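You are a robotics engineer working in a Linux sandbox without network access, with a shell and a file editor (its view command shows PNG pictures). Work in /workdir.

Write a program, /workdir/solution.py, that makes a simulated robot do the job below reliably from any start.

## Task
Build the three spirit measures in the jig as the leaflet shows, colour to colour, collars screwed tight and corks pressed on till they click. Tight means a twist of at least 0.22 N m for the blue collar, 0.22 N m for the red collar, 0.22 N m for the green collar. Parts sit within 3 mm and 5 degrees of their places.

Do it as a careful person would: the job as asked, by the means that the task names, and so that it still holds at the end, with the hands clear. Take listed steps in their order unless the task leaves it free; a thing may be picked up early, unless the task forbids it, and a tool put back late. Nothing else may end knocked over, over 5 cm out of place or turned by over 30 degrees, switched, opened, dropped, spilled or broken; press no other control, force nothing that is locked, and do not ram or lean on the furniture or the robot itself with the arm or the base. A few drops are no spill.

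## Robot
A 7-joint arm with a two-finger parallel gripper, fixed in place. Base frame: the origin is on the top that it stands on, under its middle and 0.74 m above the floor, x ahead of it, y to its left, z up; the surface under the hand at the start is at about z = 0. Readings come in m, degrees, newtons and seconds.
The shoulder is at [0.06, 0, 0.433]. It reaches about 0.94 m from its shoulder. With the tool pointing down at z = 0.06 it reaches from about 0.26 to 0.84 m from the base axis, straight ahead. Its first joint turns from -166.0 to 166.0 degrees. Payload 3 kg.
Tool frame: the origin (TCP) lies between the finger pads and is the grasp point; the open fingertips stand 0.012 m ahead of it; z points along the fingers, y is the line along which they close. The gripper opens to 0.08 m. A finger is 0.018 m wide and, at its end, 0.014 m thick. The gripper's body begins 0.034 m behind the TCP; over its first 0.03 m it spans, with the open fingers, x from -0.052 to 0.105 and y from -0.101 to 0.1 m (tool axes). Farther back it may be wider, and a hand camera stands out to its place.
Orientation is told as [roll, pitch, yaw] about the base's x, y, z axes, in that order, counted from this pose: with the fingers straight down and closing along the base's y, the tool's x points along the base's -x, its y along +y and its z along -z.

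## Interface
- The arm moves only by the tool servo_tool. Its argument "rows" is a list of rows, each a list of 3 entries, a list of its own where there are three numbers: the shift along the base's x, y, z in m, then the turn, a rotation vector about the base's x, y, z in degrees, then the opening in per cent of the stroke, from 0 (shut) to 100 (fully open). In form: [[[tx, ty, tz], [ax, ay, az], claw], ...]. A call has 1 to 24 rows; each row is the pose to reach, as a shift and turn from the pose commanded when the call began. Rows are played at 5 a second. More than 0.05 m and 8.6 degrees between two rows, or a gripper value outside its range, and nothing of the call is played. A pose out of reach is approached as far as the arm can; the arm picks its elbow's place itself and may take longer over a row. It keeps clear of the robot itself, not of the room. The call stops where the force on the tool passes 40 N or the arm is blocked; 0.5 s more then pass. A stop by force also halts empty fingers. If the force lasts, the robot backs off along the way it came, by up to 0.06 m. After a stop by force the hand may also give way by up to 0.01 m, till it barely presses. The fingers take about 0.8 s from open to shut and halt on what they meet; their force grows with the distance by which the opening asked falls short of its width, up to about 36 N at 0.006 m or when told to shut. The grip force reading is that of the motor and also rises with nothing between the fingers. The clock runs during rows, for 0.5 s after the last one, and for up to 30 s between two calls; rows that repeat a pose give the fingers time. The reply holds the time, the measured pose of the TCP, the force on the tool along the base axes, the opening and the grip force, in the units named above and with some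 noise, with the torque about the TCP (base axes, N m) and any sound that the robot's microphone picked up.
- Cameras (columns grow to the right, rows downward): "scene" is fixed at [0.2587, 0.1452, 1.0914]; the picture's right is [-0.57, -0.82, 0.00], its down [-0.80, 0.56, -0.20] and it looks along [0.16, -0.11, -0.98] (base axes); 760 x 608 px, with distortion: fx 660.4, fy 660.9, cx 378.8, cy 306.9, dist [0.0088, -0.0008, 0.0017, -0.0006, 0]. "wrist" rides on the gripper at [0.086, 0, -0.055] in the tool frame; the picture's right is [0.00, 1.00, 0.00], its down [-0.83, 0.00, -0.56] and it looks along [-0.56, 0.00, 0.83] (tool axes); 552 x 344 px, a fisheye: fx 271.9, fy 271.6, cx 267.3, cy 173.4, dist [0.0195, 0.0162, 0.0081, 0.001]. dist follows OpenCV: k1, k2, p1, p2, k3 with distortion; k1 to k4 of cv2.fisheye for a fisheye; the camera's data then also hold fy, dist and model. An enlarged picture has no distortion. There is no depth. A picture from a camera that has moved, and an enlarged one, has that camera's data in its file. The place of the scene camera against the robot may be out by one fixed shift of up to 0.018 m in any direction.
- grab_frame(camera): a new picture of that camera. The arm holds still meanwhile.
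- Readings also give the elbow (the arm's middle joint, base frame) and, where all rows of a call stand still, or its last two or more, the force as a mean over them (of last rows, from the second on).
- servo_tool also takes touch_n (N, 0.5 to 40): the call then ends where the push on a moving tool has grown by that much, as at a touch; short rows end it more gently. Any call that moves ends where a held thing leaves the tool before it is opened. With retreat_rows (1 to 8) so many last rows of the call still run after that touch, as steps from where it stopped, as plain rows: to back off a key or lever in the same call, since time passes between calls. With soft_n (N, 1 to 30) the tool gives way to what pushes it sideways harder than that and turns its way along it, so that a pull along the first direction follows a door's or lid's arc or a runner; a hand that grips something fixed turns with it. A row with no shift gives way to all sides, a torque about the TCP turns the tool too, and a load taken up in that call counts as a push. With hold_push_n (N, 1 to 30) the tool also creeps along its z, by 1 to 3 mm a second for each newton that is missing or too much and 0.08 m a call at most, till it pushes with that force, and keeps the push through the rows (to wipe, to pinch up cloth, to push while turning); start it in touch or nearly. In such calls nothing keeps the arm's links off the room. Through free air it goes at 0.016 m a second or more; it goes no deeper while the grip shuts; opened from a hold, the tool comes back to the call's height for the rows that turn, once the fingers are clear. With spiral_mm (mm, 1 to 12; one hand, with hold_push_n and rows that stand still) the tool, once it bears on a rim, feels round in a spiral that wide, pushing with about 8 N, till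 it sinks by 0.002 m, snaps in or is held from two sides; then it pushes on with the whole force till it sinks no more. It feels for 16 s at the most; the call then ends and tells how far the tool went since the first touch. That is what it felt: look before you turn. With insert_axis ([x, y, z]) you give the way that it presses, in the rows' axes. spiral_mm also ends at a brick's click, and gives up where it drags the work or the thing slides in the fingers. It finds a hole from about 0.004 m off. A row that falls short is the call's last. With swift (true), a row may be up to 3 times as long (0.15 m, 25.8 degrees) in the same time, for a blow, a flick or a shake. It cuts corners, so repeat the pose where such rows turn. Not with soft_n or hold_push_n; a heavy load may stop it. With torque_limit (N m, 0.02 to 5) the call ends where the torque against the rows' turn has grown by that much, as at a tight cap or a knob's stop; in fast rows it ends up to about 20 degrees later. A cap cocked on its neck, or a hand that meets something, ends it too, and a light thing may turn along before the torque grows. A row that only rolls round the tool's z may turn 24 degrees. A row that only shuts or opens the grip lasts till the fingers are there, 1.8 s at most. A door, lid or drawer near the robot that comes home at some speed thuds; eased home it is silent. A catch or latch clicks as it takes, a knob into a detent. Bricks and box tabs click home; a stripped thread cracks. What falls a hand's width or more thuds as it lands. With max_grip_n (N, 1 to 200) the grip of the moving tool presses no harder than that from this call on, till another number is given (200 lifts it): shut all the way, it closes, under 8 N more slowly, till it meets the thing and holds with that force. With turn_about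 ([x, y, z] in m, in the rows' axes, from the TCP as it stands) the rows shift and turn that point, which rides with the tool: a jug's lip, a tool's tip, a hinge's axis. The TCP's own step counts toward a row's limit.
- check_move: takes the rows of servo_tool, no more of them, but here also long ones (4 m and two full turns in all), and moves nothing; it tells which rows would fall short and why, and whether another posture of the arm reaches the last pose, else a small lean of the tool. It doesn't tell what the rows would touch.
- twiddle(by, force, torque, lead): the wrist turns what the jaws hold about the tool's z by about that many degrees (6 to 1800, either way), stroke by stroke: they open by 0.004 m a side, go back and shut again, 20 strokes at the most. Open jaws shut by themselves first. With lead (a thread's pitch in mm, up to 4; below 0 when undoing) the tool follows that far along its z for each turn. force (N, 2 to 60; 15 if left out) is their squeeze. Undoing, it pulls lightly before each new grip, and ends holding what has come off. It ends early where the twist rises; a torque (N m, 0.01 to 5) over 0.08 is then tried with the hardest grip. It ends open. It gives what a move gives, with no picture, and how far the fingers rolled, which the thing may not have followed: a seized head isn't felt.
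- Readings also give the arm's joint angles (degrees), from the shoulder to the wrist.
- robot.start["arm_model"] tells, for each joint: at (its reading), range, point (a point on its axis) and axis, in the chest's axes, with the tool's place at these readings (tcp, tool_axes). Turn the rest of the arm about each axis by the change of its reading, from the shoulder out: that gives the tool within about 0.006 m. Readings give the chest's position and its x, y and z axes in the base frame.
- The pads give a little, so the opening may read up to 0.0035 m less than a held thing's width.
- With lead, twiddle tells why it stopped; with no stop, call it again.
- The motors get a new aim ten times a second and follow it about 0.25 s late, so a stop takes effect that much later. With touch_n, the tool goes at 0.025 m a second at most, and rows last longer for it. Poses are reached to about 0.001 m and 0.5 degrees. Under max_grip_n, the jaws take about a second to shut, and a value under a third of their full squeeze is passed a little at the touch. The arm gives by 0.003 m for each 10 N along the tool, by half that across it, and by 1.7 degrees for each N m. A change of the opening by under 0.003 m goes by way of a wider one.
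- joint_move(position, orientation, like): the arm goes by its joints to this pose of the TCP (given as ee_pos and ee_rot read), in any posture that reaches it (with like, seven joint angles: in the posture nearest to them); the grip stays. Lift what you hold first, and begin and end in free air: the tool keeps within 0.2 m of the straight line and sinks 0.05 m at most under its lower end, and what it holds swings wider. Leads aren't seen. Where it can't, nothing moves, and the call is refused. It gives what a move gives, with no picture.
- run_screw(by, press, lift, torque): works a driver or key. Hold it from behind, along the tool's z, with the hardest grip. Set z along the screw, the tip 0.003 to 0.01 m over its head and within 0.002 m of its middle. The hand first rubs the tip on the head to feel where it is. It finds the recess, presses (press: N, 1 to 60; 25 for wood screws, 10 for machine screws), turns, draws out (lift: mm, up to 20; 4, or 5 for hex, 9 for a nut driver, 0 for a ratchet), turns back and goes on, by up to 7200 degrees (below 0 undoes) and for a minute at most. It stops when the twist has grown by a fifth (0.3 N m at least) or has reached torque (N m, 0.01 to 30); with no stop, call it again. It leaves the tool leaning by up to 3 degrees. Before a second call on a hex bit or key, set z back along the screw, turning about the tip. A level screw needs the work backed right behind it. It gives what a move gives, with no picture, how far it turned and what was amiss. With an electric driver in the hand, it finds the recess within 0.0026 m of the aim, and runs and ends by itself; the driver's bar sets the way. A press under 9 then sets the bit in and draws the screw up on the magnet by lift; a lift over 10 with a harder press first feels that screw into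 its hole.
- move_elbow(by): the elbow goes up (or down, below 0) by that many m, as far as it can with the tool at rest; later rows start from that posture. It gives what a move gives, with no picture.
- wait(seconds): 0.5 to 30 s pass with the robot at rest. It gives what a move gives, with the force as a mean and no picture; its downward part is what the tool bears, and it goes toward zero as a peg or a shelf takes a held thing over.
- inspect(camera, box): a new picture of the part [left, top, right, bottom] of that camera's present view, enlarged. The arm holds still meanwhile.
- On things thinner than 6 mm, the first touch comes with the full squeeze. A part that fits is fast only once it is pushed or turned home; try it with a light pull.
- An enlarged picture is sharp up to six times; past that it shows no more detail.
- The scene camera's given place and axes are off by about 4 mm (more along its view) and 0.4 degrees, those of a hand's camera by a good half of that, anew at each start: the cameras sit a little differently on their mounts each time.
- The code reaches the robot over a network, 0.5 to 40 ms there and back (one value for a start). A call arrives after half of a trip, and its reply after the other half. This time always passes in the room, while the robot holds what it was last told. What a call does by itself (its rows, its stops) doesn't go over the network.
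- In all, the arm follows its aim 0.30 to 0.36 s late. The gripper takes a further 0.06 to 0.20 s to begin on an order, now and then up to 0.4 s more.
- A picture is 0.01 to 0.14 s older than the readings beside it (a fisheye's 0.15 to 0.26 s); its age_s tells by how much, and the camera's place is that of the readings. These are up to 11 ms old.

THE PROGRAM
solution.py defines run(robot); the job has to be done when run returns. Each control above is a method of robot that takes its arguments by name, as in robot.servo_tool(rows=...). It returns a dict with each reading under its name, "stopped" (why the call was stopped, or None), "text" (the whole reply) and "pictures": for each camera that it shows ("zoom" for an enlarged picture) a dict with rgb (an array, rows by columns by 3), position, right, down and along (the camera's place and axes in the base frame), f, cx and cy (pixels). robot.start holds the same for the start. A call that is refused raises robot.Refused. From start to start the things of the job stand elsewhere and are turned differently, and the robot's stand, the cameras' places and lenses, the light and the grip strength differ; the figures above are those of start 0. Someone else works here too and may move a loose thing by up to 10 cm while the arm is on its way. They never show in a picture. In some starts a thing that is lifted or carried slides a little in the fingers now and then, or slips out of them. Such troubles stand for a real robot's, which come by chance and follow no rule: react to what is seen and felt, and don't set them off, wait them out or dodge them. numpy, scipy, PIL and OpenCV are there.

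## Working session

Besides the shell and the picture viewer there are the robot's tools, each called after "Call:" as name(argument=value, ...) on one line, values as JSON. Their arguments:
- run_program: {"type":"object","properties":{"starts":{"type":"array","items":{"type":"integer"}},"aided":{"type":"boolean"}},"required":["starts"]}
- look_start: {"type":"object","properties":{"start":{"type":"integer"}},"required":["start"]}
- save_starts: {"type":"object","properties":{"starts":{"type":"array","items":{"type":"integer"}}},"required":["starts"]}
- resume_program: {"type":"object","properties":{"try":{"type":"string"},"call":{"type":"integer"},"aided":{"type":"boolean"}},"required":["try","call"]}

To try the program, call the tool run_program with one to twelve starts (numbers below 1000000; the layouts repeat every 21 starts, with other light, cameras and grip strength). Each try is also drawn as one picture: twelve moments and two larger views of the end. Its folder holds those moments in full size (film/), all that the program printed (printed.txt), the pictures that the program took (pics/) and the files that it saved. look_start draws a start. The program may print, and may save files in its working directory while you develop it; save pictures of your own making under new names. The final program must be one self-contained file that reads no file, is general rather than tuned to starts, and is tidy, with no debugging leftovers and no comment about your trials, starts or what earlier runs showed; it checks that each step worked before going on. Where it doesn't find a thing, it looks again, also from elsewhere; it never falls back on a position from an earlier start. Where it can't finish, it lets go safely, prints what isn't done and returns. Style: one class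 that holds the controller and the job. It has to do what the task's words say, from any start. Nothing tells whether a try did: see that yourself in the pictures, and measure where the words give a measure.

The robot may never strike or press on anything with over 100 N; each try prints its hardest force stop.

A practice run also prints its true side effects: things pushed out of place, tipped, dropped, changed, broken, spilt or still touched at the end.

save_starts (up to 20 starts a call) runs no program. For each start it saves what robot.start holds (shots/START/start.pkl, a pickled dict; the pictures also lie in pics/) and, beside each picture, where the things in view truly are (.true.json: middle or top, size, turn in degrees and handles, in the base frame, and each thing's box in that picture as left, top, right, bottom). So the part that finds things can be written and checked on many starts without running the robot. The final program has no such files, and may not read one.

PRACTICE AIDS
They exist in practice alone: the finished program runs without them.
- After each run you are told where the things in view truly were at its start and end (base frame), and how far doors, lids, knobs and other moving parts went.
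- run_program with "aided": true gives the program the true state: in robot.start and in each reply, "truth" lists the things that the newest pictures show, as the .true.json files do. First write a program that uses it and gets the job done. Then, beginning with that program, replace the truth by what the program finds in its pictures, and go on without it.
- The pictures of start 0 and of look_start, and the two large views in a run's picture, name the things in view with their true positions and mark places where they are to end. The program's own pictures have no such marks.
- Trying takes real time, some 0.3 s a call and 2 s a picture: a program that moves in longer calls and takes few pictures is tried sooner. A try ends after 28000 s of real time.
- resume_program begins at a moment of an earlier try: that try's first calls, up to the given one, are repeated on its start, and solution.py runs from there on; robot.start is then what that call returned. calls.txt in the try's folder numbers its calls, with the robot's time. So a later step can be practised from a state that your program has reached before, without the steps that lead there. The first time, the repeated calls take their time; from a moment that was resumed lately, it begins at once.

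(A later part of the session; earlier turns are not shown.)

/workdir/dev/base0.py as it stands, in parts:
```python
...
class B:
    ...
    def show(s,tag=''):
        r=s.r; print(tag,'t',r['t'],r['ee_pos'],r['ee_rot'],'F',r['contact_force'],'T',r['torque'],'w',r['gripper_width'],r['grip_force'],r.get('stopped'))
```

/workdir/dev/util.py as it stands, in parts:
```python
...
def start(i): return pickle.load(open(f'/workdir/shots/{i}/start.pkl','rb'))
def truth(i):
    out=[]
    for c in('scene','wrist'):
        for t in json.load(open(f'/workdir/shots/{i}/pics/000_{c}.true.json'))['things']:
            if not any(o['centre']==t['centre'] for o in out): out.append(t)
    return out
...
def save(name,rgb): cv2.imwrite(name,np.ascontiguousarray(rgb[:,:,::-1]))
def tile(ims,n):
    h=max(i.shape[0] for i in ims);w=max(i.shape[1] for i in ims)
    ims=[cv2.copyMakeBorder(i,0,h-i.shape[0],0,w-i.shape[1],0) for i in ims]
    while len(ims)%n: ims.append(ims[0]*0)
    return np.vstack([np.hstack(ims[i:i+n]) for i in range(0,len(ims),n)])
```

View /workdir/start0/pics/000_scene.png

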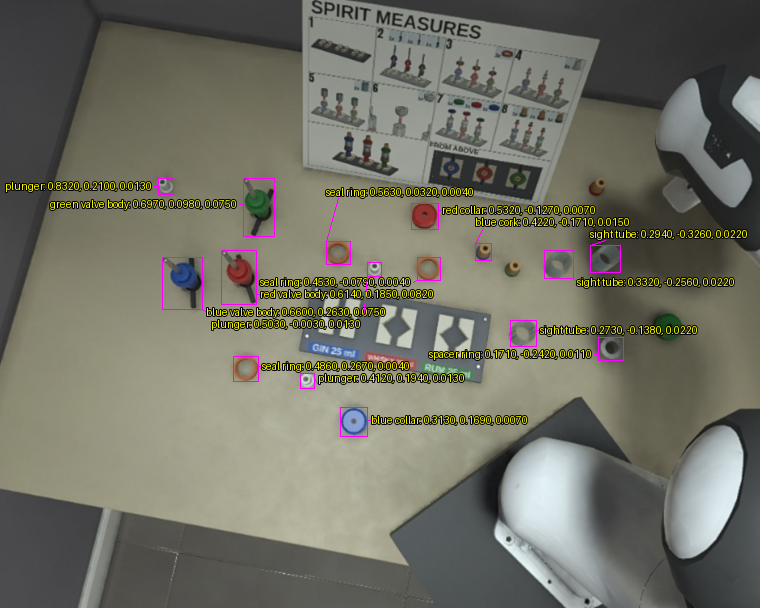

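```bash
cd /workdir/dev; python -c "
from util import *
ims=[start(i)['pictures']['scene']['rgb'] for i in (1,2,3,4)]
save('/tmp/a.png',tile(ims,2))
ims=[start(i)['pictures']['scene']['rgb'] for i in (5,6,7,9)]
save('/tmp/b.png',tile(ims,2))
for i in range(10):
    s=start(i); print(i,s['ee_pos'],s['ee_rot'],s['joint angles'],np.round(s['pictures']['scene']['position'],2),len(truth(i)))
print(truth(0)[:3]); print(start(0).keys())
"; cat ../solution.py | tail -40
```

```text
0 [0.293, -0.3689, 0.3362] [0.0, 0.0, 0.0] [-57.6, -11.1, -0.1, 146.5, 0.0, 44.6, -57.8] [0.26 0.15 1.09] 16
1 [0.4815, 0.1667, 0.2818] [0.0, 0.0, 0.0] [20.6, -1.7, 1.0, 145.8, 0.0, 35.9, 21.6] [0.22 0.64 0.7 ] 16
2 [0.2508, 0.3426, 0.2439] [0.0, 0.0, 0.0] [60.1, -4.9, 0.8, 157.7, 0.2, 27.2, 60.8] [0.4  0.64 0.7 ] 16
3 [0.4977, 0.1021, 0.2578] [0.0, 0.0, 0.0] [13.0, 1.1, 0.1, 147.0, 0.0, 31.9, 13.1] [-0.42 -0.31  1.06] 16
4 [0.4192, 0.1312, 0.3052] [0.0, 0.0, 0.0] [18.5, -16.5, 1.6, 157.7, 0.7, 38.9, 19.5] [ 0.65 -0.49  0.78] 16
5 [0.2749, -0.3987, 0.3232] [0.0, 0.0, 0.0] [-61.1, -6.9, -0.6, 144.3, -0.1, 42.7, -61.6] [0.34 0.25 1.07] 16
6 [0.5195, 0.0859, 0.2656] [0.0, 0.0, 0.0] [10.2, 2.5, 0.3, 143.5, 0.0, 34.0, 10.6] [0.04 0.46 1.09] 16
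7 [0.4757, -0.2055, 0.3499] [0.0, 0.0, 0.0] [30.6, -14.3, -56.5, 140.3, -15.8, 48.8, -14.5] [0.19 0.19 1.12] 16
8 [0.5223, -0.1545, 0.241] [0.0, 0.0, 0.0] [-23.9, 8.7, 5.3, 140.0, -1.5, 31.4, -17.4] [0.   0.23 1.12] 16
9 [0.5036, 0.2443, 0.2479] [0.0, 0.0, 0.0] [28.0, 10.3, 0.8, 136.2, -0.3, 33.6, 29.1] [0.01 0.36 1.12] 16
[{'name': 'blue valve body', 'centre': [0.66, 0.263, 0.075], 'size': [0.04, 0.088, 0.149], 'yaw': 61.0, 'tilt': 0, 'foot_top_z': [0.0, 0.149], 'box': [162, 257, 202, 309]}, {'name': 'seal ring', 'centre': [0.453, -0.079, 0.004], 'size': [0.039, 0.039, 0.008], 'yaw': 134.0, 'tilt': 0, 'foot_top_z': [0.0, 0.008], 'box': [417, 257, 440, 280]}, {'name': 'plunger', 'centre': [0.832, 0.21, 0.013], 'size': [0.023, 0.023, 0.026], 'yaw': 18.0, 'tilt': 0, 'foot_top_z': [0.0, 0.026], 'box': [158, 178, 173, 194]}]
dict_keys(['stopped', 'text', 't', 'ee_pos', 'ee_rot', 'contact_force', 'torque', 'gripper_width', 'grip_force', 'joint angles', 'elbow', 'chest position', 'chest axes', 'pictures', 'arm_model'])
    for i in range(15):
        e=T-b.p; log.append(round(float(np.hypot(*e[:2])*1e3),1))
        if np.hypot(*e[:2])<tol and abs(e[2])<0.001: break
        b.move(b.p+0.5*e,hold=1)
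    print('  settle',log)
def thread(b,name,xy,h,gz,yaw,S,low,jyaw=-45):
    off,Rr=pick(b,name,xy,h,gz,yaw)
    top=S[2]+0.164
    b.move([b.p[0],b.p[1],top+0.015+gz]); b.move([S[0],S[1],b.p[2]],pose(jyaw),hold=2)
    off,Rr=inhand(b,name,off,Rr,h)
    f=fit(b,shoot(b,S+[0,0,0.08],2.5),'tall body',S,about_z(JY+90),[.001,.001,.001,.01,.01,0],'stack')
    t=f.p+f.R@[0,0,0.164]
    b.move(t+[0,0,0.004]-b.R@off,hold=1); settle(b,t+[0,0,0.004]-b.R@off); b.show('over')
    T=np.r_[(t-b.R@off)[:2],low]
    b.move(T,step=0.005,touch_n=5); b.show('in')
    if not b.r['stopped']: settle(b,T)
    print('  part z',(b.p+b.R@off-S)*1e3)
    return off
def pick(b,name,xy,h,gz,yaw,R=np.eye(3),k=3):
    P=np.r_[xy,0]; z=b.p[2]
    b.move([xy[0],xy[1],z],pose(yaw),claw=80); b.move([xy[0],xy[1],h+0.04],hold=2)
    f=fit(b,shoot(b,P+[0,0,min(h/2,0.04)],k),name,P,R,[.003,.003,0,0,0,.05 if 'body' in name else 0],'table')
    b.move(f.p+[0,0,gz],step=0.02,hold=1); settle(b,f.p+[0,0,gz],0.0007); b.show('down')
    b.grip(0); b.show('shut')
    off=b.R.T@(f.p-b.p); Rr=b.R.T@f.R
    b.move(b.p+[0,0,0.03],hold=2)
    return off,Rr
def extra(r): print('   >>',[l for l in r['text'].split('\n') if not l.startswith(('t:','ee_','contact','torque:','grip','joint','elbow','chest'))])
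def run(robot):
    b=B(robot); S=JP+[0,0,0.0078]
    b.move([0.38,-0.2,0.22],pose(10))
    thread(b,'cork',(0.402,-0.400),0.03,0.026,45,S,0.14); extra(b.r)
    for i in range(6):
        r=b.note(robot.servo_tool(rows=[[[0,0,-0.0015],[0,0,0],0]]*3)); b.show('press'); extra(r)
    b.grip(60); check(b,'cork',S,0.139)
    b.grip(0); b.move(S+[0,0,0.169+0.016],hold=1); settle(b,S+[0,0,0.169+0.016])
    b.move(b.p-[0,0,0.008],step=0.002,touch_n=5); b.show('top')
    for i in range(7):
        r=b.note(robot.servo_tool(rows=[[[0,0,-0.0015],[0,0,0],0]]*3)); b.show('press'); extra(r)
    b.move(b.p+[0,0,0.03]); b.grip(60); check(b,'cork',S,0.139)
```

View /tmp/a.png

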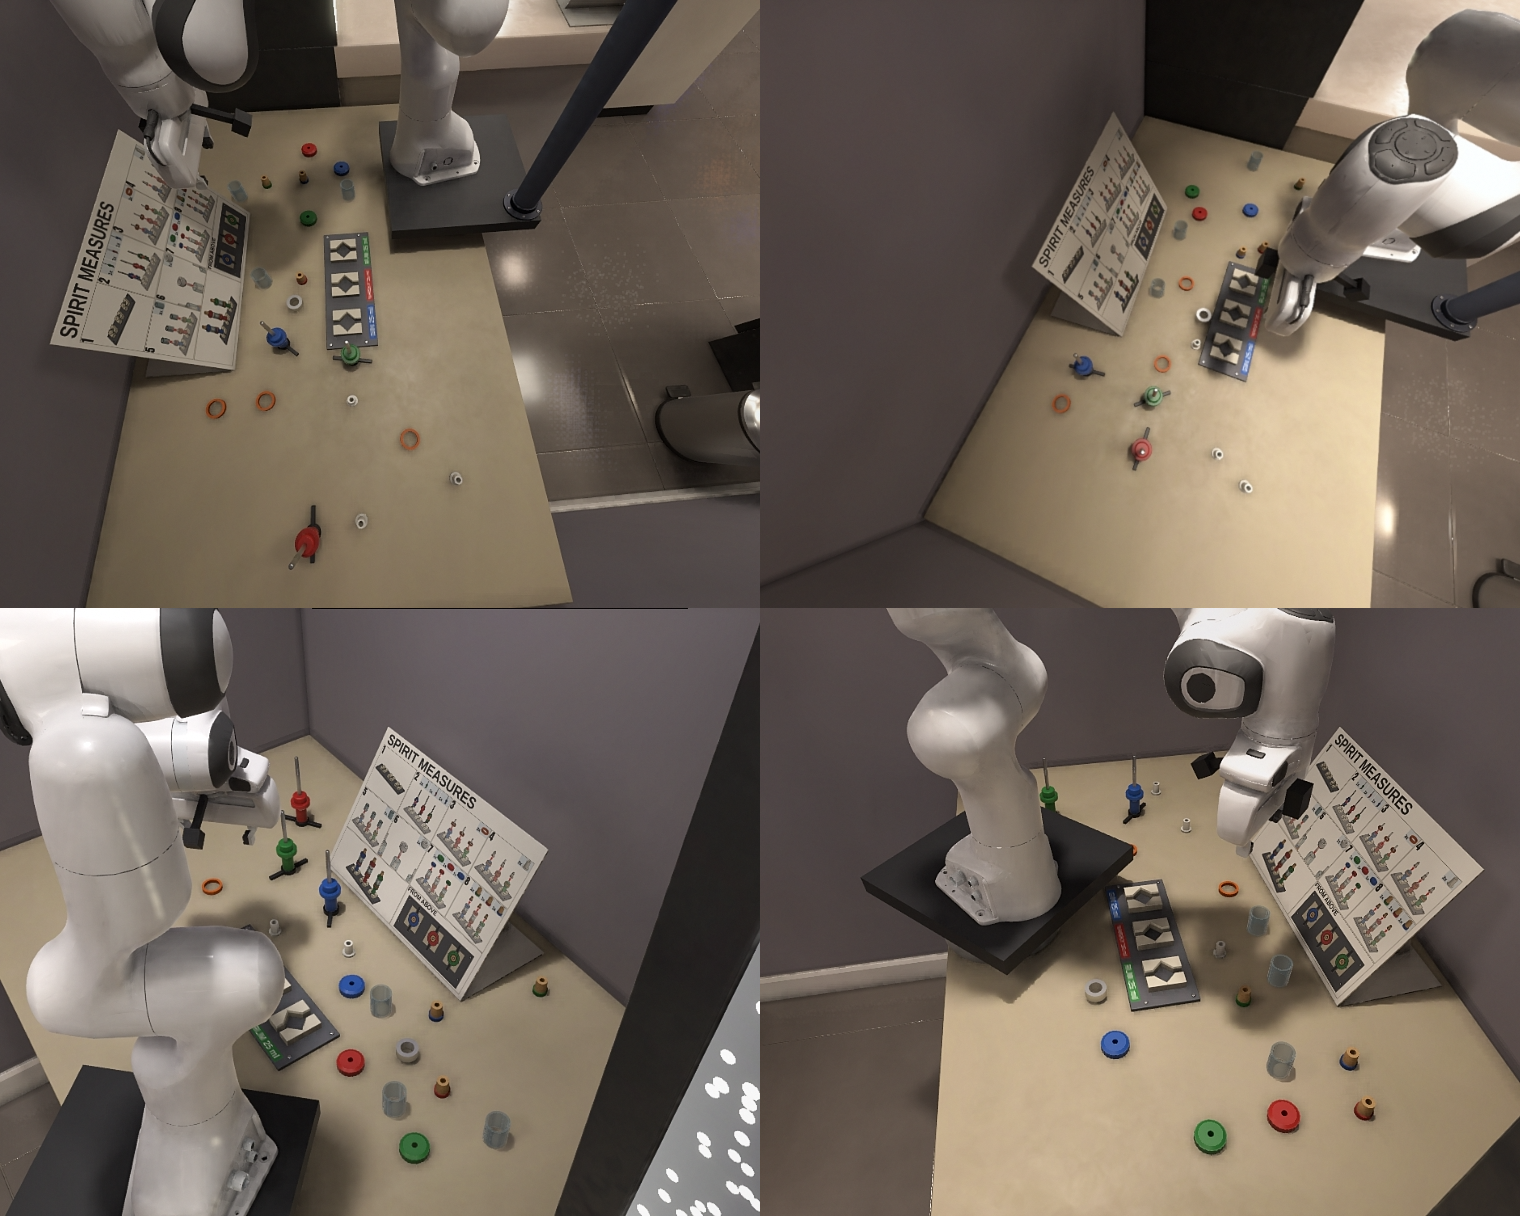

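View /tmp/b.png

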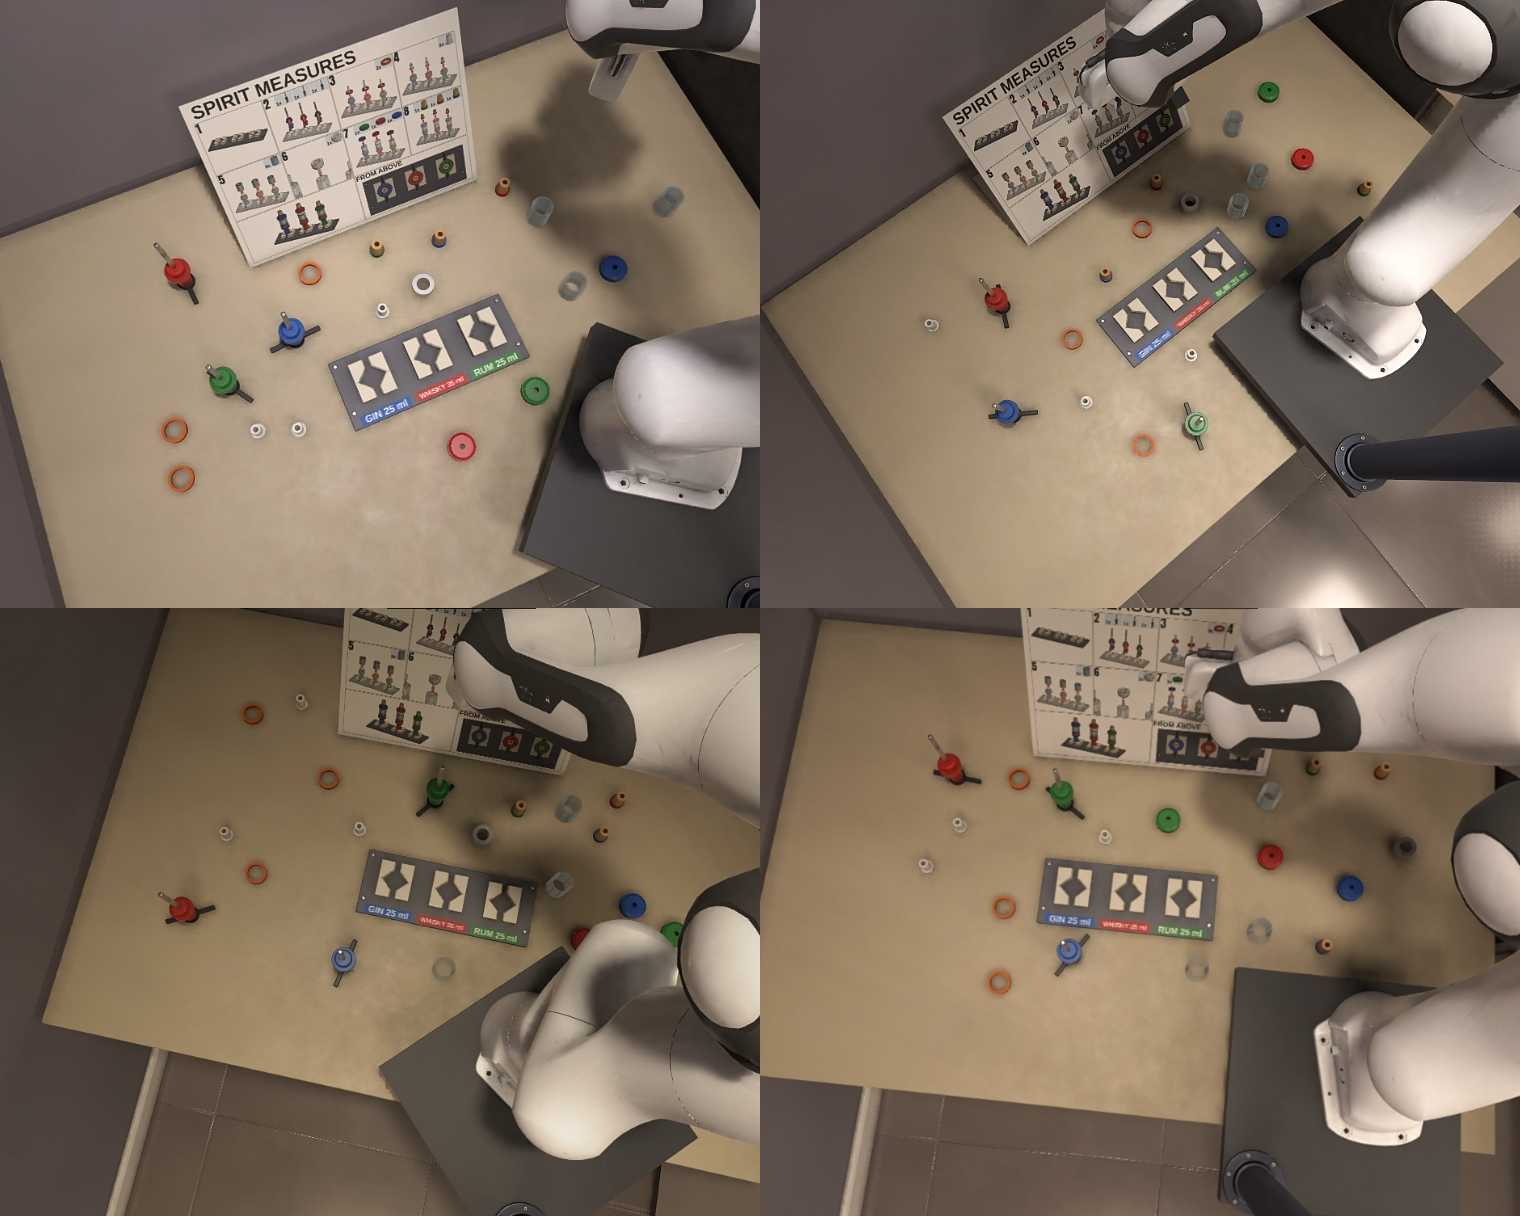

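```bash
cd /workdir/dev; python -c "
from util import *
J=pickle.load(open('jigs.pkl','rb'))
for i in range(10):
    T=truth(i); out=[]
    for t in T:
        c=t['centre']
        if 'leaf' in t['name'] or 'jig' in t['name']: print(i,t)
        d=np.hypot(max(-0.2-c[0],c[0]-0.15,0),max(-0.135-c[1],c[1]-0.21,0))
        r=np.hypot(c[0]-.06,c[1])
        if d<0.09 or r>0.74: out.append((t['name'],c[:2],round(d,3),round(r,2)))
    print(i,out)
"; grep -rh -i leaflet ../runs/*/*.txt ../runs/*/*.json 2>/dev/null | cut -c1-400 | head -5; ls ../runs/007_start9 ../runs/003_start4/pics ../runs/004_start6/pics; cat ../runs/007_start9/printed.txt | head -40; cat jigba.py | head -40
```

```text
0 [('plunger', [0.832, 0.21], np.float64(0.682), np.float64(0.8))]
1 [('seal ring', [0.549, 0.557], np.float64(0.529), np.float64(0.74)), ('plunger', [0.259, 0.783], np.float64(0.583), np.float64(0.81)), ('red valve body', [0.349, 0.794], np.float64(0.617), np.float64(0.84))]
2 [('blue valve body', [0.556, 0.557], np.float64(0.534), np.float64(0.75)), ('seal ring', [0.578, 0.645], np.float64(0.61), np.float64(0.83))]
3 [('red valve body', [0.853, 0.075], np.float64(0.703), np.float64(0.8))]
4 [('seal ring', [0.074, 0.298], np.float64(0.088), np.float64(0.3))]
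5 [('sight tube', [0.185, -0.204], np.float64(0.077), np.float64(0.24))]
6 [('plunger', [0.499, 0.598], np.float64(0.522), np.float64(0.74)), ('plunger', [0.151, 0.255], np.float64(0.045), np.float64(0.27))]
7 [('sight tube', [0.221, 0.037], np.float64(0.071), np.float64(0.17)), ('seal ring', [0.811, 0.067], np.float64(0.661), np.float64(0.75)), ('red collar', [0.13, -0.197], np.float64(0.062), np.float64(0.21))]
8 [('red valve body', [0.574, 0.598], np.float64(0.575), np.float64(0.79)), ('seal ring', [0.173, 0.741], np.float64(0.531), np.float64(0.75)), ('sight tube', [0.156, 0.249], np.float64(0.039), np.float64(0.27)), ('green valve body', [0.439, 0.78], np.float64(0.639), np.float64(0.87))]
9 [('sight tube', [0.146, 0.272], np.float64(0.062), np.float64(0.29)), ('red valve body', [0.449, 0.728], np.float64(0.598), np.float64(0.83)), ('plunger', [0.279, 0.755], np.float64(0.56), np.float64(0.79)), ('plunger', [0.358, 0.708], np.float64(0.54), np.float64(0.77)), ('sight tube', [0.222, 0.173], np.float64(0.072), np.float64(0.24)), ('blue cork', [0.209, 0.059], np.float64(0.059), np.float64(0.16))]
../runs/003_start4/pics:
000_scene.json
000_scene.png
000_wrist.json
000_wrist.png
005_zoom.json
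005_zoom.png
007_zoom.json
007_zoom.png
010_zoom.json
010_zoom.png
014_wrist.json
014_wrist.png
020_wrist.json
020_wrist.png
021_zoom.json
021_zoom.png

../runs/004_start6/pics:
000_scene.json
000_scene.png
000_wrist.json
000_wrist.png
005_zoom.json
005_zoom.png
006_zoom.json
006_zoom.png
007_zoom.json
007_zoom.png
008_zoom.json
008_zoom.png
013_zoom.json
013_zoom.png
014_zoom.json
014_zoom.png
015_zoom.json
015_zoom.png
016_zoom.json
016_zoom.png
021_zoom.json
021_zoom.png
027_zoom.json
027_zoom.png
032_zoom.json
032_zoom.png
037_zoom.json
037_zoom.png
042_zoom.json
042_zoom.png
047_zoom.json
047_zoom.png
056_scene.json
056_scene.png

../runs/007_start9:
calls.txt
film
film.png
pics
printed.txt
solution.py
 t 3.0 cmd [ 100.  380. -100.] moved [ 92.6 354.4 -93.3] err [ -7.4 -25.6   6.7] [0. 0. 0.] [0.2, -0.2, 0.8] 
 t 3.8 cmd [0. 0. 0.] moved [0.3 0.  0.1] err [ -7.1 -25.6   6.8] [0. 0. 0.] [-1.4, 1.0, -0.3] 
 t 4.6 cmd [0. 0. 0.] moved [ 0.  -0.1  0. ] err [ -7.1 -25.7   6.8] [0. 0. 0.] [-0.1, 0.4, 0.2] 
 t 5.4 cmd [0. 0. 0.] moved [0.  0.  0.1] err [ -7.1 -25.7   6.9] [0. 0. 0.] [-0.2, -0.2, -0.6] 
 t 7.8 cmd [0. 0. 0.] moved [ 0.   0.  -0.1] err [ -7.1 -25.7   6.8] [0. 0. 0.] [0.6, 0.4, 0.4] 
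 t 8.8 cmd [  0.   0. -60.] moved [ -1.4  -1.8 -20.1] err [ -8.5 -27.5  46.7] [ 0.  -0.2  0. ] [-0.8, 0.9, 0.9] 
 t 10.0 cmd [0. 0. 0.] moved [0.  0.  0.2] err [ -8.5 -27.5  46.9] [ 0.1 -0.1  0. ] [-0.2, 0.0, 0.6] 
 t 11.1 cmd [  0.   0. -60.] moved [ 0.6  0.9 -1.5] err [ -7.9 -26.6 105.4] [ 0.2 -0.4 -0.1] [0.3, -0.2, 0.6] stopped in row 3: the force on the tool changed by as much as was asked; the commanded pose now lies on the row's line, as far along as the tool got
 t 12.3 cmd [0. 0. 0.] moved [0.  0.  0.1] err [ -7.9 -26.6 105.5] [ 0.2 -0.4 -0.1] [0.3, 0.7, -0.3] 
Traceback (most recent call last):
  File "solution.py", line 113, in run
    for i in range(4): go(T-b.p,tag='corr',hold=1)
                       ~~^^^^^^^^^^^^^^^^^^^^^^^^^
  File "solution.py", line 105, in go
    r=b.note(robot.servo_tool(rows=rows,**kw)); cp=cp+d; cR=Rot.from_rotvec(w,degrees=True).as_matrix()@cR
             ~~~~~~~~~~~~~~~~^^^^^^^^^^^^^^^^
Refused: row 1 steps farther than a row can; nothing moved
from util import *
from scipy.optimize import least_squares
D='/workdir/runs/005_start0/pics/'
P={n:loadpic(D+n+'_zoom') for n in('003','004','009','010','015','016','021','022')}
names=['x0','x1','hy','t','pitch','bx','by','h','lx0','lx1','ly']
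d0=np.array([-.064,.05,.15,.006,.095,.032,.029,.021,-.062,-.045,.043])
def pt(k,d):
    x0,x1,hy,t,pi,bx,by,h,l0,l1,ly=d
    if k[0]=='P': return [x1 if k[1]>0 else x0,hy*k[2],t]
    if k[0]=='B': return [bx*k[2],pi*k[1]+by*k[3],h]
    if k[0]=='b': return [bx*k[2],pi*k[1]+by*k[3],t]
    if k[0]=='L': return [l1 if k[2]>0 else l0,pi*k[1]+ly*k[3],t]
obs=[('003',('P',-1,-1),86,179),('003',('P',-1,1),481,217),('003',('P',1,1),456,357),('003',('P',1,-1),83,323),
('003',('B',-1,-1,-1),111,226),('003',('B',-1,-1,1),194,232),('003',('B',-1,1,1),190,317),('003',('B',-1,1,-1),111,311),
('003',('B',1,-1,-1),369,251),('003',('B',1,-1,1),447,258),('003',('B',1,1,1),433,341),('003',('B',1,1,-1),356,334),
('004',('B',0,-1,-1),152,135),('004',('B',0,-1,1),444,163),('004',('B',0,1,1),409,476),('004',('B',0,1,-1),126,451),
('004',('L',0,1,-1),97,49),('004',('L',0,1,1),513,89),('004',('L',0,-1,1),521,10),
('009',('P',1,1),60,175),('009',('P',1,-1),506,218),('009',('P',-1,-1),461,352),('009',('P',-1,1),82,322),
('009',('B',1,1,1),94,209),('009',('B',1,-1,1),104,298),('009',('B',-1,1,-1),471,241),('009',('B',-1,-1,-1),447,323),
('015',('P',1,-1),183,168),('015',('P',-1,-1),436,190),('015',('B',-1,1,-1),221,241),('015',('B',-1,-1,-1),355,248),
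('016',('B',-1,1,-1),111,167),('016',('B',-1,-1,-1),508,200),('016',('B',-1,-1,1),439,423),('016',('B',-1,1,1),115,404),('016',('b',-1,1,-1),121,120),('016',('b',-1,-1,-1),494,147),
('022',('B',0,-1,-1),120,237),('022',('B',0,-1,1),478,257),('022',('B',0,1,1),402,414),('022',('B',0,1,-1),128,401),('022',('b',0,-1,-1),127,168),('022',('b',0,-1,1),471,188),('022',('L',0,-1,-1),20,23),('022',('L',0,1,-1),32,98)]
def corr(p,m):
    A=np.c_[p['right'],p['down'],p['along']]; q=dict(p); q['position']=p['position']+A@m[:3]; A=A@Rot.from_rotvec(m[3:]).as_matrix()
    q['right'],q['down'],q['along']=A.T; return q
def res(v):
    Rj=Rot.from_euler('z',v[2]).as_matrix(); r=[]
    for n,k,a,b in obs: r+=list(project(corr(P[n],v[3:9]),Rj@pt(k,v[9:])+[v[0],v[1],0])-[a,b])
    return np.r_[r,v[3:6]/0.002,v[6:9]/0.004]
s=least_squares(res,np.r_[.395,.03,-.78,np.zeros(6),d0],x_scale=0.001,loss='soft_l1')
print(s.x[:2],np.degrees(s.x[2]),np.round(s.x[3:6]*1000,2),np.degrees(s.x[6:9]),dict(zip(names,np.round(s.x[9:]*1000,2).tolist())),np.std(s.fun))
```

```bash
mkdir -p /workdir/dev/src && cd /workdir/dev/src && cat > 10_geometry.py <<'EOF'
"""Builds three spirit measures in their jig, in the order of the leaflet.

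Lengths are in metres and angles in degrees; the tables of shapes are in millimetres.
"""

from types import SimpleNamespace as Record

import cv2
import numpy as np
from scipy.ndimage import maximum_filter
from scipy.sparse.csgraph import shortest_path
from scipy.spatial import cKDTree
from scipy.spatial.transform import Rotation

MM = 1e-3
X, Y, Z = 0, 1, 2
UP = np.array([0.0, 0.0, 1.0])
ORIGIN = np.zeros(3)
UPRIGHT = np.eye(3)
FINGERS_DOWN = np.diag([-1.0, 1.0, -1.0])


# ---------------------------------------------------------------- geometry

def unit(v):
    return v / (np.linalg.norm(v, axis=-1, keepdims=True) + 1e-12)


def turn(vector):
    return Rotation.from_rotvec(vector, degrees=True).as_matrix()


def turn_between(start, end):
    return Rotation.from_matrix(end @ start.T).as_rotvec(degrees=True)


def spin(axis, degrees):
    """Rotations about one coordinate axis, for one angle or an array of them."""
    angle = np.radians(degrees)
    i, j = (axis + 1) % 3, (axis + 2) % 3
    R = np.zeros(np.shape(angle) + (3, 3))
    R[..., axis, axis] = 1
    R[..., i, i] = R[..., j, j] = np.cos(angle)
    R[..., j, i] = np.sin(angle)
    R[..., i, j] = -np.sin(angle)
    return R


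def heading(direction):
    return np.degrees(np.arctan2(direction[Y], direction[X]))


def lean(R):
    return np.degrees(np.arccos(np.clip(R[Z, Z], -1, 1)))


def tool_axes(yaw, tilt=0):
    """Fingers down and closing level; a positive tilt raises the camera's side."""
    return spin(Z, yaw) @ spin(Y, tilt) @ FINGERS_DOWN


def table_grid(xs, ys, z=0.0):
    return np.stack(np.broadcast_arrays(xs[:, None], ys[None, :], z), -1)


def gap_to_boxes(points, boxes):
    """Signed distance from each point to the nearest of some axis-aligned boxes."""
    gap = np.full(points.shape[:-1], np.inf)
    for low, high in boxes:
        d = np.maximum(low - points, points - high)
        gap = np.minimum(gap, np.linalg.norm(np.maximum(d, 0), axis=-1) + np.minimum(d.max(-1), 0))
    return gap


def behind_boxes(points, eye, boxes):
    hidden = np.zeros(points.shape[:-1], bool)
    inverse = 1 / (eye - points + 1e-12)
    for low, high in boxes:
        a, b = (low - points) * inverse, (high - points) * inverse
        enter, leave = np.minimum(a, b).max(-1), np.maximum(a, b).min(-1)
        hidden |= (enter < leave) & (leave > 0) & (enter < 1)
    return hidden


def box_edges(box):
    for axis in range(3):
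        a, b = (axis + 1) % 3, (axis + 2) % 3
        for i, j in np.ndindex(2, 2):
            edge = box.copy()
            edge[:, a], edge[:, b] = box[i, a], box[j, b]
            yield edge


def along_line(start, end, spacing):
    count = int(np.linalg.norm(end - start) / spacing) + 2
    return np.linspace(start, end, count)


def circle(radius, z, spacing):
    a = np.linspace(0, 2 * np.pi, int(2 * np.pi * radius / spacing) + 4, endpoint=False)
    return np.column_stack([radius * np.cos(a), radius * np.sin(a), np.full_like(a, z)])


# ---------------------------------------------------------------- shapes

def make_shape(profile=None, boxes=(), marks=(), clear=False):
    """A solid: a (radius, height) profile turned about z, boxes, and lines printed on it."""
    shape = Record(profile=None, boxes=[np.array(box, float) * MM for box in boxes], clear=clear)
    edges = [edge for box in shape.boxes for edge in box_edges(box)]
    shape.lines = edges + [np.array(mark, float) * MM for mark in marks]
    skin = [along_line(*edge, 12 * MM) for edge in edges]
    if profile is not None:
        shape.profile = np.array(profile, float) * MM
        shape.radius, shape.height = shape.profile.max(axis=0)
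        section = np.zeros((1800, 260), np.uint8)
        cv2.fillPoly(section, [np.round(np.array(profile) * 10 + 10).astype(np.int32)], 1)
        shape.section = cv2.erode(section, np.ones((5, 5), np.uint8)).astype(bool)
        for start, end in zip(shape.profile[1:-1], shape.profile[2:]):
            skin += [circle(r, z, 10 * MM) for r, z in along_line(start, end, 12 * MM)[:-1]]
    shape.skin = np.vstack(skin)
    return shape


def body_shape(top):
    profile = [(0, 0), (15, 0), (15, 9), (11.4, 9), (11.4, 40), (20, 48), (20, 58), (14.25, 58),
               (14.25, 72), (12.3, 74), (3.6, 74), (3.6, top - 1.3), (2.4, top), (0, top)]
    return make_shape(profile, [[(15, -4, 0.5), (44, 4, 8)], [(-44, -4, 0.5), (-15, 4, 8)]])


def jig_shape():
    boxes, marks = [[(-63.75, -150.5, 0), (49.3, 150.5, 8)]], []
    for y in SOCKET_Y.values():
        boxes.append([(-32, y - 29, 8), (32, y + 29, 21.5)])
        label = [(-61.2, y - 42.4, 8), (-47.9, y - 42.4, 8), (-47.9, y + 42.4, 8), (-61.2, y + 42.4, 8)]
        marks += zip(label, label[1:])
    return make_shape(None, boxes, marks)


def hand_boxes(width):
    """The gripper in the tool frame: its housing with the camera, and the fingers."""
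    housing = [[(-22, -101, -55), (22, 101, -34)], [(-32, -102, -105), (32, 102, -50)],
               [(-53, -32, -110), (-20, 32, -45)], [(68, -24, -92), (120, 24, -40)],
               [(30, -12, -115), (100, 12, -72)], [(-48, -48, -170), (48, 48, -105)]]
    half = width / MM / 2
    fingers = []
    for inner, outer, back, front, depth in ((0, 15, -10, 12, 9), (3, 22, -22, -6, 10), (5, 27, -36, -18, 11)):
        fingers.append([(-depth, half + inner, back), (depth, half + outer, front)])
        fingers.append([(-depth, -half - outer, back), (depth, -half - inner, front)])
    return np.array(housing + fingers) * MM


def placed(shape, p, R, **more):
    return Record(shape=shape, p=np.array(p, float), R=R, **more)


def skin_of(thing):
    return thing.shape.skin @ thing.R.T + thing.p


SOCKET_Y = {"blue": 94, "red": 0, "green": -94}
JIG = jig_shape()
JIG_FLOOR = 8 * MM
SHAPES = {
    "body": body_shape(149),
    "tall body": body_shape(164),
    "seal": make_shape([(15, 0), (19.5, 0), (19.5, 8), (15, 8)]),
    "plunger": make_shape([(4.4, 0), (11.4, 0), (11.4, 4), (7.4, 4), (7.4, 26), (4.4, 26)]),
    "tube": make_shape([(15.1, 0), (18, 0), (18, 44), (15.1, 44)], clear=True),
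    "spacer": make_shape([(10.8, 0), (14.3, 0), (14.3, 6), (18, 6), (18, 21), (10.8, 21)]),
    "collar": make_shape([(4.35, 0), (21.7, 0), (21.7, 11), (17, 14), (4.35, 14)]),
    "cork": make_shape([(4.4, 0), (12.5, 0), (12.5, 8), (10.5, 8), (9.2, 30), (4.4, 30)]),
}
LEAFLET = make_shape(None, [[(0, -215, -3), (330, 215, 0)]])
LEAFLET_LEAN = 54
ROBOT_STAND = make_shape(None, [[(-200, -135, 0), (150, 210, 102)], [(-100, -95, 100), (135, 95, 200)],
                                [(-5, -65, 200), (125, 65, 480)], [(-200, 130, 100), (-120, 210, 1500)]])
WALLS = make_shape(None, [[(470, -900, 0), (900, 900, 1500)], [(-500, 630, 0), (900, 900, 1500)],
                          [(-500, -900, 0), (900, -630, 1500)]])
UNSEEN_PARTS = make_shape(None, [[(-300, -630, 0), (470, 630, 170)], [(330, -300, 0), (470, 300, 280)]])


EOF
cat > 20_arm.py <<'EOF'
# ---------------------------------------------------------------- the arm

SHOULDER = np.array([0.06, 0.0, 0.433])
UPPER_ARM = np.array([0.0825, 0.0, 0.316])
FOREARM = np.array([-0.0825, 0.0, 0.384])
WRIST_OFFSET, TOOL_LENGTH = 0.088, 0.207
JOINT_LOW = np.array([-160, -95, -160, 46, -160, -29, -203])
JOINT_HIGH = np.array([160, 95, 160, 171, 160, 175, 113])
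ROLLS = np.arange(JOINT_LOW[6], JOINT_HIGH[6], 3.0)
LINK_RADII = np.array([0.085, 0.07, 0.07, 0.07, 0.065, 0.065, 0.06])


def arm_pose(q):
    """TCP position, tool axes and the centres of spheres round the links, for rows of joint angles."""
    upper = spin(Z, q[:, 0]) @ spin(Y, q[:, 1]) @ spin(Z, q[:, 2])
    fore = upper @ spin(Y, q[:, 3])
    hand = fore @ spin(Z, q[:, 4]) @ spin(Y, q[:, 5])
    elbow = SHOULDER + upper @ UPPER_ARM
    wrist = elbow + fore @ FOREARM
    flange = wrist - WRIST_OFFSET * hand[:, :, X]
    links = [elbow + share * (wrist - elbow) for share in (0, 0.3, 0.55, 0.8)]
    links += [wrist + 0.06 * hand[:, :, Y], wrist - 0.06 * hand[:, :, Y], flange]
    return flange + TOOL_LENGTH * hand[:, :, Z], hand @ spin(Z, q[:, 6]), np.stack(links, 1)


def strain(q):
    """How awkward postures are; infinite where they don't exist or leave the joints' range."""
    room = np.minimum(q - JOINT_LOW, JOINT_HIGH - q) / [15, 15, 15, 10, 15, 12, 20]
    cost = (np.maximum(1 - room, 0) ** 2).sum(-1) + (q[..., 2] / 70) ** 2 + 0.3 * np.sin(np.radians(q[..., 4] / 2)) ** 2
    return np.where((room >= 0).all(-1), cost, np.inf)


def postures(p, R):
    """Joint angles for a tool pose: one row for each roll of the last joint and each bend of the wrist."""
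    roll, bend = np.tile(ROLLS, 2), np.repeat([1, -1], len(ROLLS))
    hand = R @ spin(Z, -roll)
    reach = p - TOOL_LENGTH * R[:, Z] + WRIST_OFFSET * hand[:, :, X] - SHOULDER
    a, b = np.linalg.norm(UPPER_ARM), np.linalg.norm(FOREARM)
    with np.errstate(invalid="ignore"):
        q4 = np.arccos(((reach ** 2).sum(1) - a * a - b * b) / (2 * a * b))
        q4 = np.degrees(q4 + np.arcsin(UPPER_ARM[X] / a) - np.arcsin(FOREARM[X] / b))
        in_fore = spin(Y, -q4) @ UPPER_ARM + FOREARM
        in_hand = np.einsum("nij,ni->nj", hand, reach)
        q6 = bend * np.arccos(in_fore[:, Z] / np.hypot(in_hand[:, X], in_hand[:, Z]))
        q6 = (np.degrees(q6 + np.arctan2(-in_hand[:, X], in_hand[:, Z])) + 90) % 360 - 90
    across = np.einsum("nij,nj->ni", spin(Y, q6), in_hand) * np.sign(in_fore[:, :1])
    q5 = np.degrees(np.arctan2(-across[:, Y], across[:, X]))
    upper = hand @ spin(Y, -q6) @ spin(Z, -q5) @ spin(Y, -q4)
    ways = []
    for side in (1, -1):
        shoulder = [np.arctan2(side * upper[:, Y, Z], side * upper[:, X, Z]),
                    side * np.arccos(np.clip(upper[:, Z, Z], -1, 1)),
                    np.arctan2(side * upper[:, Z, Y], -side * upper[:, Z, X])]
        ways.append(np.column_stack([*np.degrees(shoulder), q4, q5, q6, roll]))
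    return np.where((strain(ways[0]) <= strain(ways[1]))[:, None], *ways)


def joint_distance(a, b):
    return np.linalg.norm((a - b) * [1, 1, 0.7, 1, 0.7, 0.6, 0.3], axis=-1)


EOF
cat > 30_vision.py <<'EOF'
# ---------------------------------------------------------------- pictures

def make_view(picture, hand=None):
    """A picture with its camera, its log brightness and the direction of its edges."""
    rgb = picture["rgb"].astype(np.float32)
    tone = cv2.GaussianBlur(np.log(rgb + 30), (0, 0), 0.8)
    du, dv = (cv2.Sobel(tone, -1, i, 1 - i, scale=1 / 8) for i in (1, 0))
    uu, vv, uv = (cv2.GaussianBlur(m.sum(-1), (0, 0), 1.2) for m in (du * du, dv * dv, du * dv))
    return Record(
        rgb=rgb, tone=tone, grain=np.dstack([uu - vv, 2 * uv]) / (uu + vv + 0.02 ** 2)[..., None], hand=hand,
        eye=np.array(picture["position"], float), size=np.array(rgb.shape[1::-1]),
        axes=np.column_stack([picture[name] for name in ("right", "down", "along")]).astype(float),
        focal=np.array([picture["f"], picture.get("fy", picture["f"])]),
        centre=np.array([picture["cx"], picture["cy"]]), model=picture.get("model"), dist=picture.get("dist"))


def changed(record, **fields):
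    return Record(**{**vars(record), **fields})


def remounted(view, mount):
    """The view with its camera shifted and turned in its own axes."""
    return changed(view, eye=view.eye + view.axes @ mount[:3], axes=view.axes @ turn(mount[3:]))


def project(view, points):
    x, y, z = np.moveaxis((points - view.eye) @ view.axes, -1, 0)
    k = view.dist
    if view.model == "fisheye":
        r = np.hypot(x, y) + 1e-12
        angle = np.arctan2(r, z)
        s = angle ** 2
        scale = angle * (1 + s * (k[0] + s * (k[1] + s * (k[2] + s * k[3])))) / r
        a, b = x * scale, y * scale
    else:
        a, b = x / np.maximum(z, 1e-4), y / np.maximum(z, 1e-4)
        if view.model:
            s = np.minimum(a * a + b * b, 4)
            scale = 1 + s * (k[0] + s * (k[1] + s * k[4]))
            a, b = (a * scale + 2 * k[2] * a * b + k[3] * (s + 2 * a * a),
                    b * scale + 2 * k[3] * a * b + k[2] * (s + 2 * b * b))
    return np.stack([a, b], -1) * view.focal + view.centre


def in_frame(view, uv):
    return np.all((uv > 2) & (uv < view.size - 3), axis=-1)


def sample(image, uv):
    flat = uv.reshape(-1, uv.shape[-2], 2).astype(np.float32)
    values = cv2.remap(image, flat, None, cv2.INTER_LINEAR, borderMode=cv2.BORDER_REPLICATE)
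    return values.reshape(uv.shape[:-1] + image.shape[2:])


def behind(thing, points, eye):
    """Which of the points the thing hides from the eye."""
    shape, points, eye = thing.shape, (points - thing.p) @ thing.R, (eye - thing.p) @ thing.R
    hidden = behind_boxes(points, eye, [box + np.array([[0.1], [-0.1]]) * MM for box in shape.boxes])
    if shape.profile is not None and not shape.clear:
        steps = np.cumsum(np.linspace(0.5, 3, 60)) * MM
        rays = points[..., None, :] + unit(eye - points)[..., None, :] * steps[:, None]
        r = np.clip(np.hypot(rays[..., X], rays[..., Y]) * 1e4 + 10.5, 13, 259).astype(int)
        z = np.clip(rays[..., Z] * 1e4 + 10.5, 0, 1799).astype(int)
        hidden |= shape.section[z, r].any(axis=-1)
    return hidden


def in_sight(view, points, others=()):
    seen = in_frame(view, project(view, points))
    if view.hand is not None:
        p, R, width = view.hand
        boxes = np.delete(hand_boxes(width), [3, 4], axis=0) + np.array([[-1], [1]]) * MM
        seen &= ~behind_boxes((points - p) @ R, (view.eye - p) @ R, boxes)
    for other in others:
        seen &= ~behind(other, points, view.eye)
    return seen


def outline(shape, eye, spacing):
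    """Points on the edges and the silhouette of a shape, with their tangents, all in its own frame."""
    lines, points, tangents = list(shape.lines), [], []
    if shape.profile is not None:
        bearing, distance = np.arctan2(eye[Y], eye[X]), np.hypot(eye[X], eye[Y]) + 1e-9
        for (r0, z0), (r1, z1) in zip(shape.profile, np.roll(shape.profile, -1, axis=0)):
            if r0 == 0:
                continue
            points.append(circle(r0, z0, spacing))
            tangents.append(unit(np.cross(UP, points[-1])))
            if z1 - z0 > 2.5 * MM:
                cosine = (r0 + (eye[Z] - z0) * (r1 - r0) / (z1 - z0)) / distance
                for a in bearing + np.array([1, -1]) * np.arccos(cosine) if abs(cosine) < 1 else ():
                    lines.append(np.array([[r * np.cos(a), r * np.sin(a), z] for r, z in ((r0, z0), (r1, z1))]))
    for start, end in lines:
        marks = along_line(start, end, spacing)
        points.append((marks[1:] + marks[:-1]) / 2)
        tangents.append(np.tile(unit(end - start), (len(marks) - 1, 1)))
    return np.vstack(points), np.vstack(tangents)


def edges_in_view(view, thing, spacing, others=()):
    """The thing's visible edge points in its own frame, their pixels and their normals in the picture."""
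    points, tangents = outline(thing.shape, (view.eye - thing.p) @ thing.R, spacing)
    world = points @ thing.R.T + thing.p
    seen = in_sight(view, world, [thing, *others])
    uv = project(view, world[seen])
    along = project(view, world[seen] + tangents[seen] @ thing.R.T * 1e-4) - uv
    return points[seen], uv, unit(along)[:, ::-1] * [1, -1]


def edge_offsets(view, uv, normals, reach):
    """How far along each normal the picture shows an edge, and how surely."""
    offsets = np.arange(-reach - 1, reach + 1.01, 0.5)
    line = uv[:, None] + normals[:, None] * offsets[:, None]
    sideways = normals[:, None, ::-1] * [1, -1]
    tones = sum(sample(view.tone, line + s * sideways) for s in (-1.5, 0, 1.5)) / 3
    slope = np.linalg.norm(tones[:, 2:] - tones[:, :-2], axis=-1)
    left, middle, right, offsets = slope[:, :-2], slope[:, 1:-1], slope[:, 2:], offsets[2:-2]
    peaks = (middle >= left) & (middle > right)
    merit = peaks * middle / (middle + 0.06) * np.exp(-0.5 * (offsets / reach) ** 2)
    rows, best = np.arange(len(uv)), merit.argmax(axis=1)
    left, middle, right = left[rows, best], middle[rows, best], right[rows, best]
    found = offsets[best] + 0.25 * np.clip((right - left) / (2 * middle - left - right + 1e-9), -1, 1)
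    return found, peaks[rows, best] * middle ** 2 / (middle ** 2 + 0.025 ** 2)


def fit_pose(views, thing, doubt, reach=10, spacing=1.2 * MM, others=()):
    """The thing moved so that its edges lie on those in the views.

    doubt tells how far off each shift and turn (base axes) may be; six more entries free the camera's mount.
    The result's support is the share of its edges that the views show.
    """
    doubt = np.pad(np.array(doubt, float), (0, 12 - len(doubt)))
    free = np.flatnonzero(doubt)

    def posed(x):
        x = x * doubt
        return changed(thing, p=thing.p + x[:3], R=turn(x[3:6]) @ thing.R, mount=x[6:], support=0.0)

    def pixels(x, seen):
        trial = posed(x)
        return np.concatenate([(project(remounted(view, trial.mount), points @ trial.R.T + trial.p) * normals).sum(1)
                               for view, points, normals in seen])

    x = np.zeros(12)
    for reach in [*np.geomspace(reach, 2.5, 2 + int(np.log(reach / 2.5) / 0.4)), 2.5]:
        trial, seen, found = posed(x), [], []
        for view in views:
            points, uv, normals = edges_in_view(remounted(view, trial.mount), trial, spacing, others)
            if len(points) > 10:
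                seen.append((view, points, normals))
                found.append(edge_offsets(view, uv, normals, reach))
        if not seen:
            return trial
        (gap, weight), now = np.hstack(found), pixels(x, seen)
        J = np.column_stack([(pixels(x + 0.01 * np.eye(12)[i], seen) - now) / 0.01 for i in free])
        step = np.zeros(len(free))
        for _ in range(5):
            w = 0.1 * weight / (1 + ((gap - J @ step) / (0.25 * reach)) ** 2) ** 2
            step = np.linalg.solve(J.T @ (J * w[:, None]) + np.eye(len(free)), J.T @ (w * gap) - x[free])
        x[free] += step
    return changed(posed(x), support=float(np.mean(weight * (np.abs(gap - J @ step) < 1.5))))


def slide_over_table(view, thing, radius, step, spacing, others=()):
    """The thing at the place within the radius where its edges match the view best."""
    points, _, normals = edges_in_view(view, thing, spacing, others)
    if len(points) < 12:
        return changed(thing, match=0.0)
    steps = np.arange(-int(radius / step), int(radius / step) + 1) * step
    shifts = table_grid(steps, steps).reshape(-1, 3)
    uv = project(view, points @ thing.R.T + thing.p + shifts[:, None])
    expected = np.column_stack([normals[:, 0] ** 2 - normals[:, 1] ** 2, 2 * normals.prod(axis=1)])
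    match = ((sample(view.grain, uv) * expected).sum(-1) * in_frame(view, uv)).mean(axis=1)
    return changed(thing, p=thing.p + shifts[match.argmax()], match=float(match.max()))


def contrast(rgb):
    tone = np.log(rgb + 30)
    tone = 2 * tone - tone.mean(-1, keepdims=True)
    return (cv2.GaussianBlur(tone, (0, 0), 0.7) - cv2.GaussianBlur(tone, (0, 0), 6)).astype(np.float32)


def match_jig(view):
    """The pose at which the jig's dark plate, pale blocks and coloured labels best fit the view."""
    step, half = 4 * MM, 0.17
    floor = table_grid(np.arange(-0.3, 0.9, step), np.arange(-0.8, 0.9, step), 0.015)
    plan = contrast(sample(view.rgb, project(view, floor))) * in_sight(view, floor)[..., None].astype(np.float32)
    energy = (plan ** 2).sum(-1)
    around = table_grid(*[np.arange(-half, half + MM, step)] * 2)
    best = Record(match=-1.0)
    for yaw in range(0, 360, 4):
        x, y, _ = np.moveaxis(around @ spin(Z, yaw) / MM, -1, 0)
        paint = np.zeros(x.shape + (3,), np.float32) + (170, 160, 130)
        paint[(x > -64) & (x < 49) & (abs(y) < 150)] = (75, 78, 85)
        for middle, label in zip(SOCKET_Y.values(), ((80, 110, 190), (180, 70, 65), (80, 150, 80))):
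            side = abs(y - middle)
            paint[(abs(x) < 32) & (side < 29) & (side > 5) & (abs(x) + side > 22)] = (190, 188, 165)
            paint[(x > -62) & (x < -48) & (side < 42)] = label
        mask = ((x > -75) & (x < 60) & (abs(y) < 160)).astype(np.float32)
        template = contrast(paint) * mask[..., None]
        spread = np.sqrt(np.maximum(cv2.matchTemplate(energy, mask, cv2.TM_CCORR), 0) + 5)
        match = cv2.matchTemplate(plan, template, cv2.TM_CCORR) / spread / np.linalg.norm(template)
        if match.max() > best.match:
            corner = floor[np.unravel_index(match.argmax(), match.shape)]
            best = placed(JIG, [corner[X] + half, corner[Y] + half, 0], spin(Z, yaw), match=float(match.max()))
    return best


EOF
cd .. ; cat src/10_geometry.py src/20_arm.py src/30_vision.py > /tmp/lib.py; cd /workdir/dev; python - <<'EOF'
import sys; sys.path.insert(0,'/tmp')
from lib import *
import util,time
for i in (0,7):
    s=util.start(i); q=np.array([s['joint angles']],float); p,R,l=arm_pose(q); print(p,s['ee_pos'])
    t=time.time(); Q=postures(p[0],R[0]); print(time.time()-t); c=strain(Q); print(np.isfinite(c).sum(),np.round(Q[c.argmin()]),q)
    ok=np.isfinite(c); P,RR,_=arm_pose(Q[ok]); print(abs(P-p).max(),abs(RR-R).max())
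    t=time.time(); j=match_jig(make_view(s['pictures']['scene'])); print(j.p,heading(j.R[:,0]),j.match,time.time()-t)
print({k:len(v.skin) for k,v in SHAPES.items()})
EOF
```

```text
[[ 0.29327817 -0.36892221  0.33648105]] [0.293, -0.3689, 0.3362]
0.001291513442993164
35 [-63. -11.   6. 146.   2.  45. -59.] [[-5.760e+01 -1.110e+01 -1.000e-01  1.465e+02  0.000e+00  4.460e+01
  -5.780e+01]]
3.3306690738754696e-16 9.311128257305512e-16
[0.39  0.018 0.   ] -44.00000000000002 0.8297763466835022 2.6007797718048096
[[ 0.47593761 -0.20536037  0.35034408]] [0.4757, -0.2055, 0.3499]
0.0016639232635498047
35 [-24.  -8.  -2. 141.  -0.  47. -26.] [[ 30.6 -14.3 -56.5 140.3 -15.8  48.8 -14.5]]
6.661338147750939e-16 1.0679391398982219e-15
[ 0.342 -0.054  0.   ] -44.00000000000002 0.8348349332809448 2.703165292739868
{'body': 266, 'tall body': 272, 'seal': 32, 'plunger': 46, 'tube': 75, 'spacer': 69, 'collar': 58, 'cork': 51}
```

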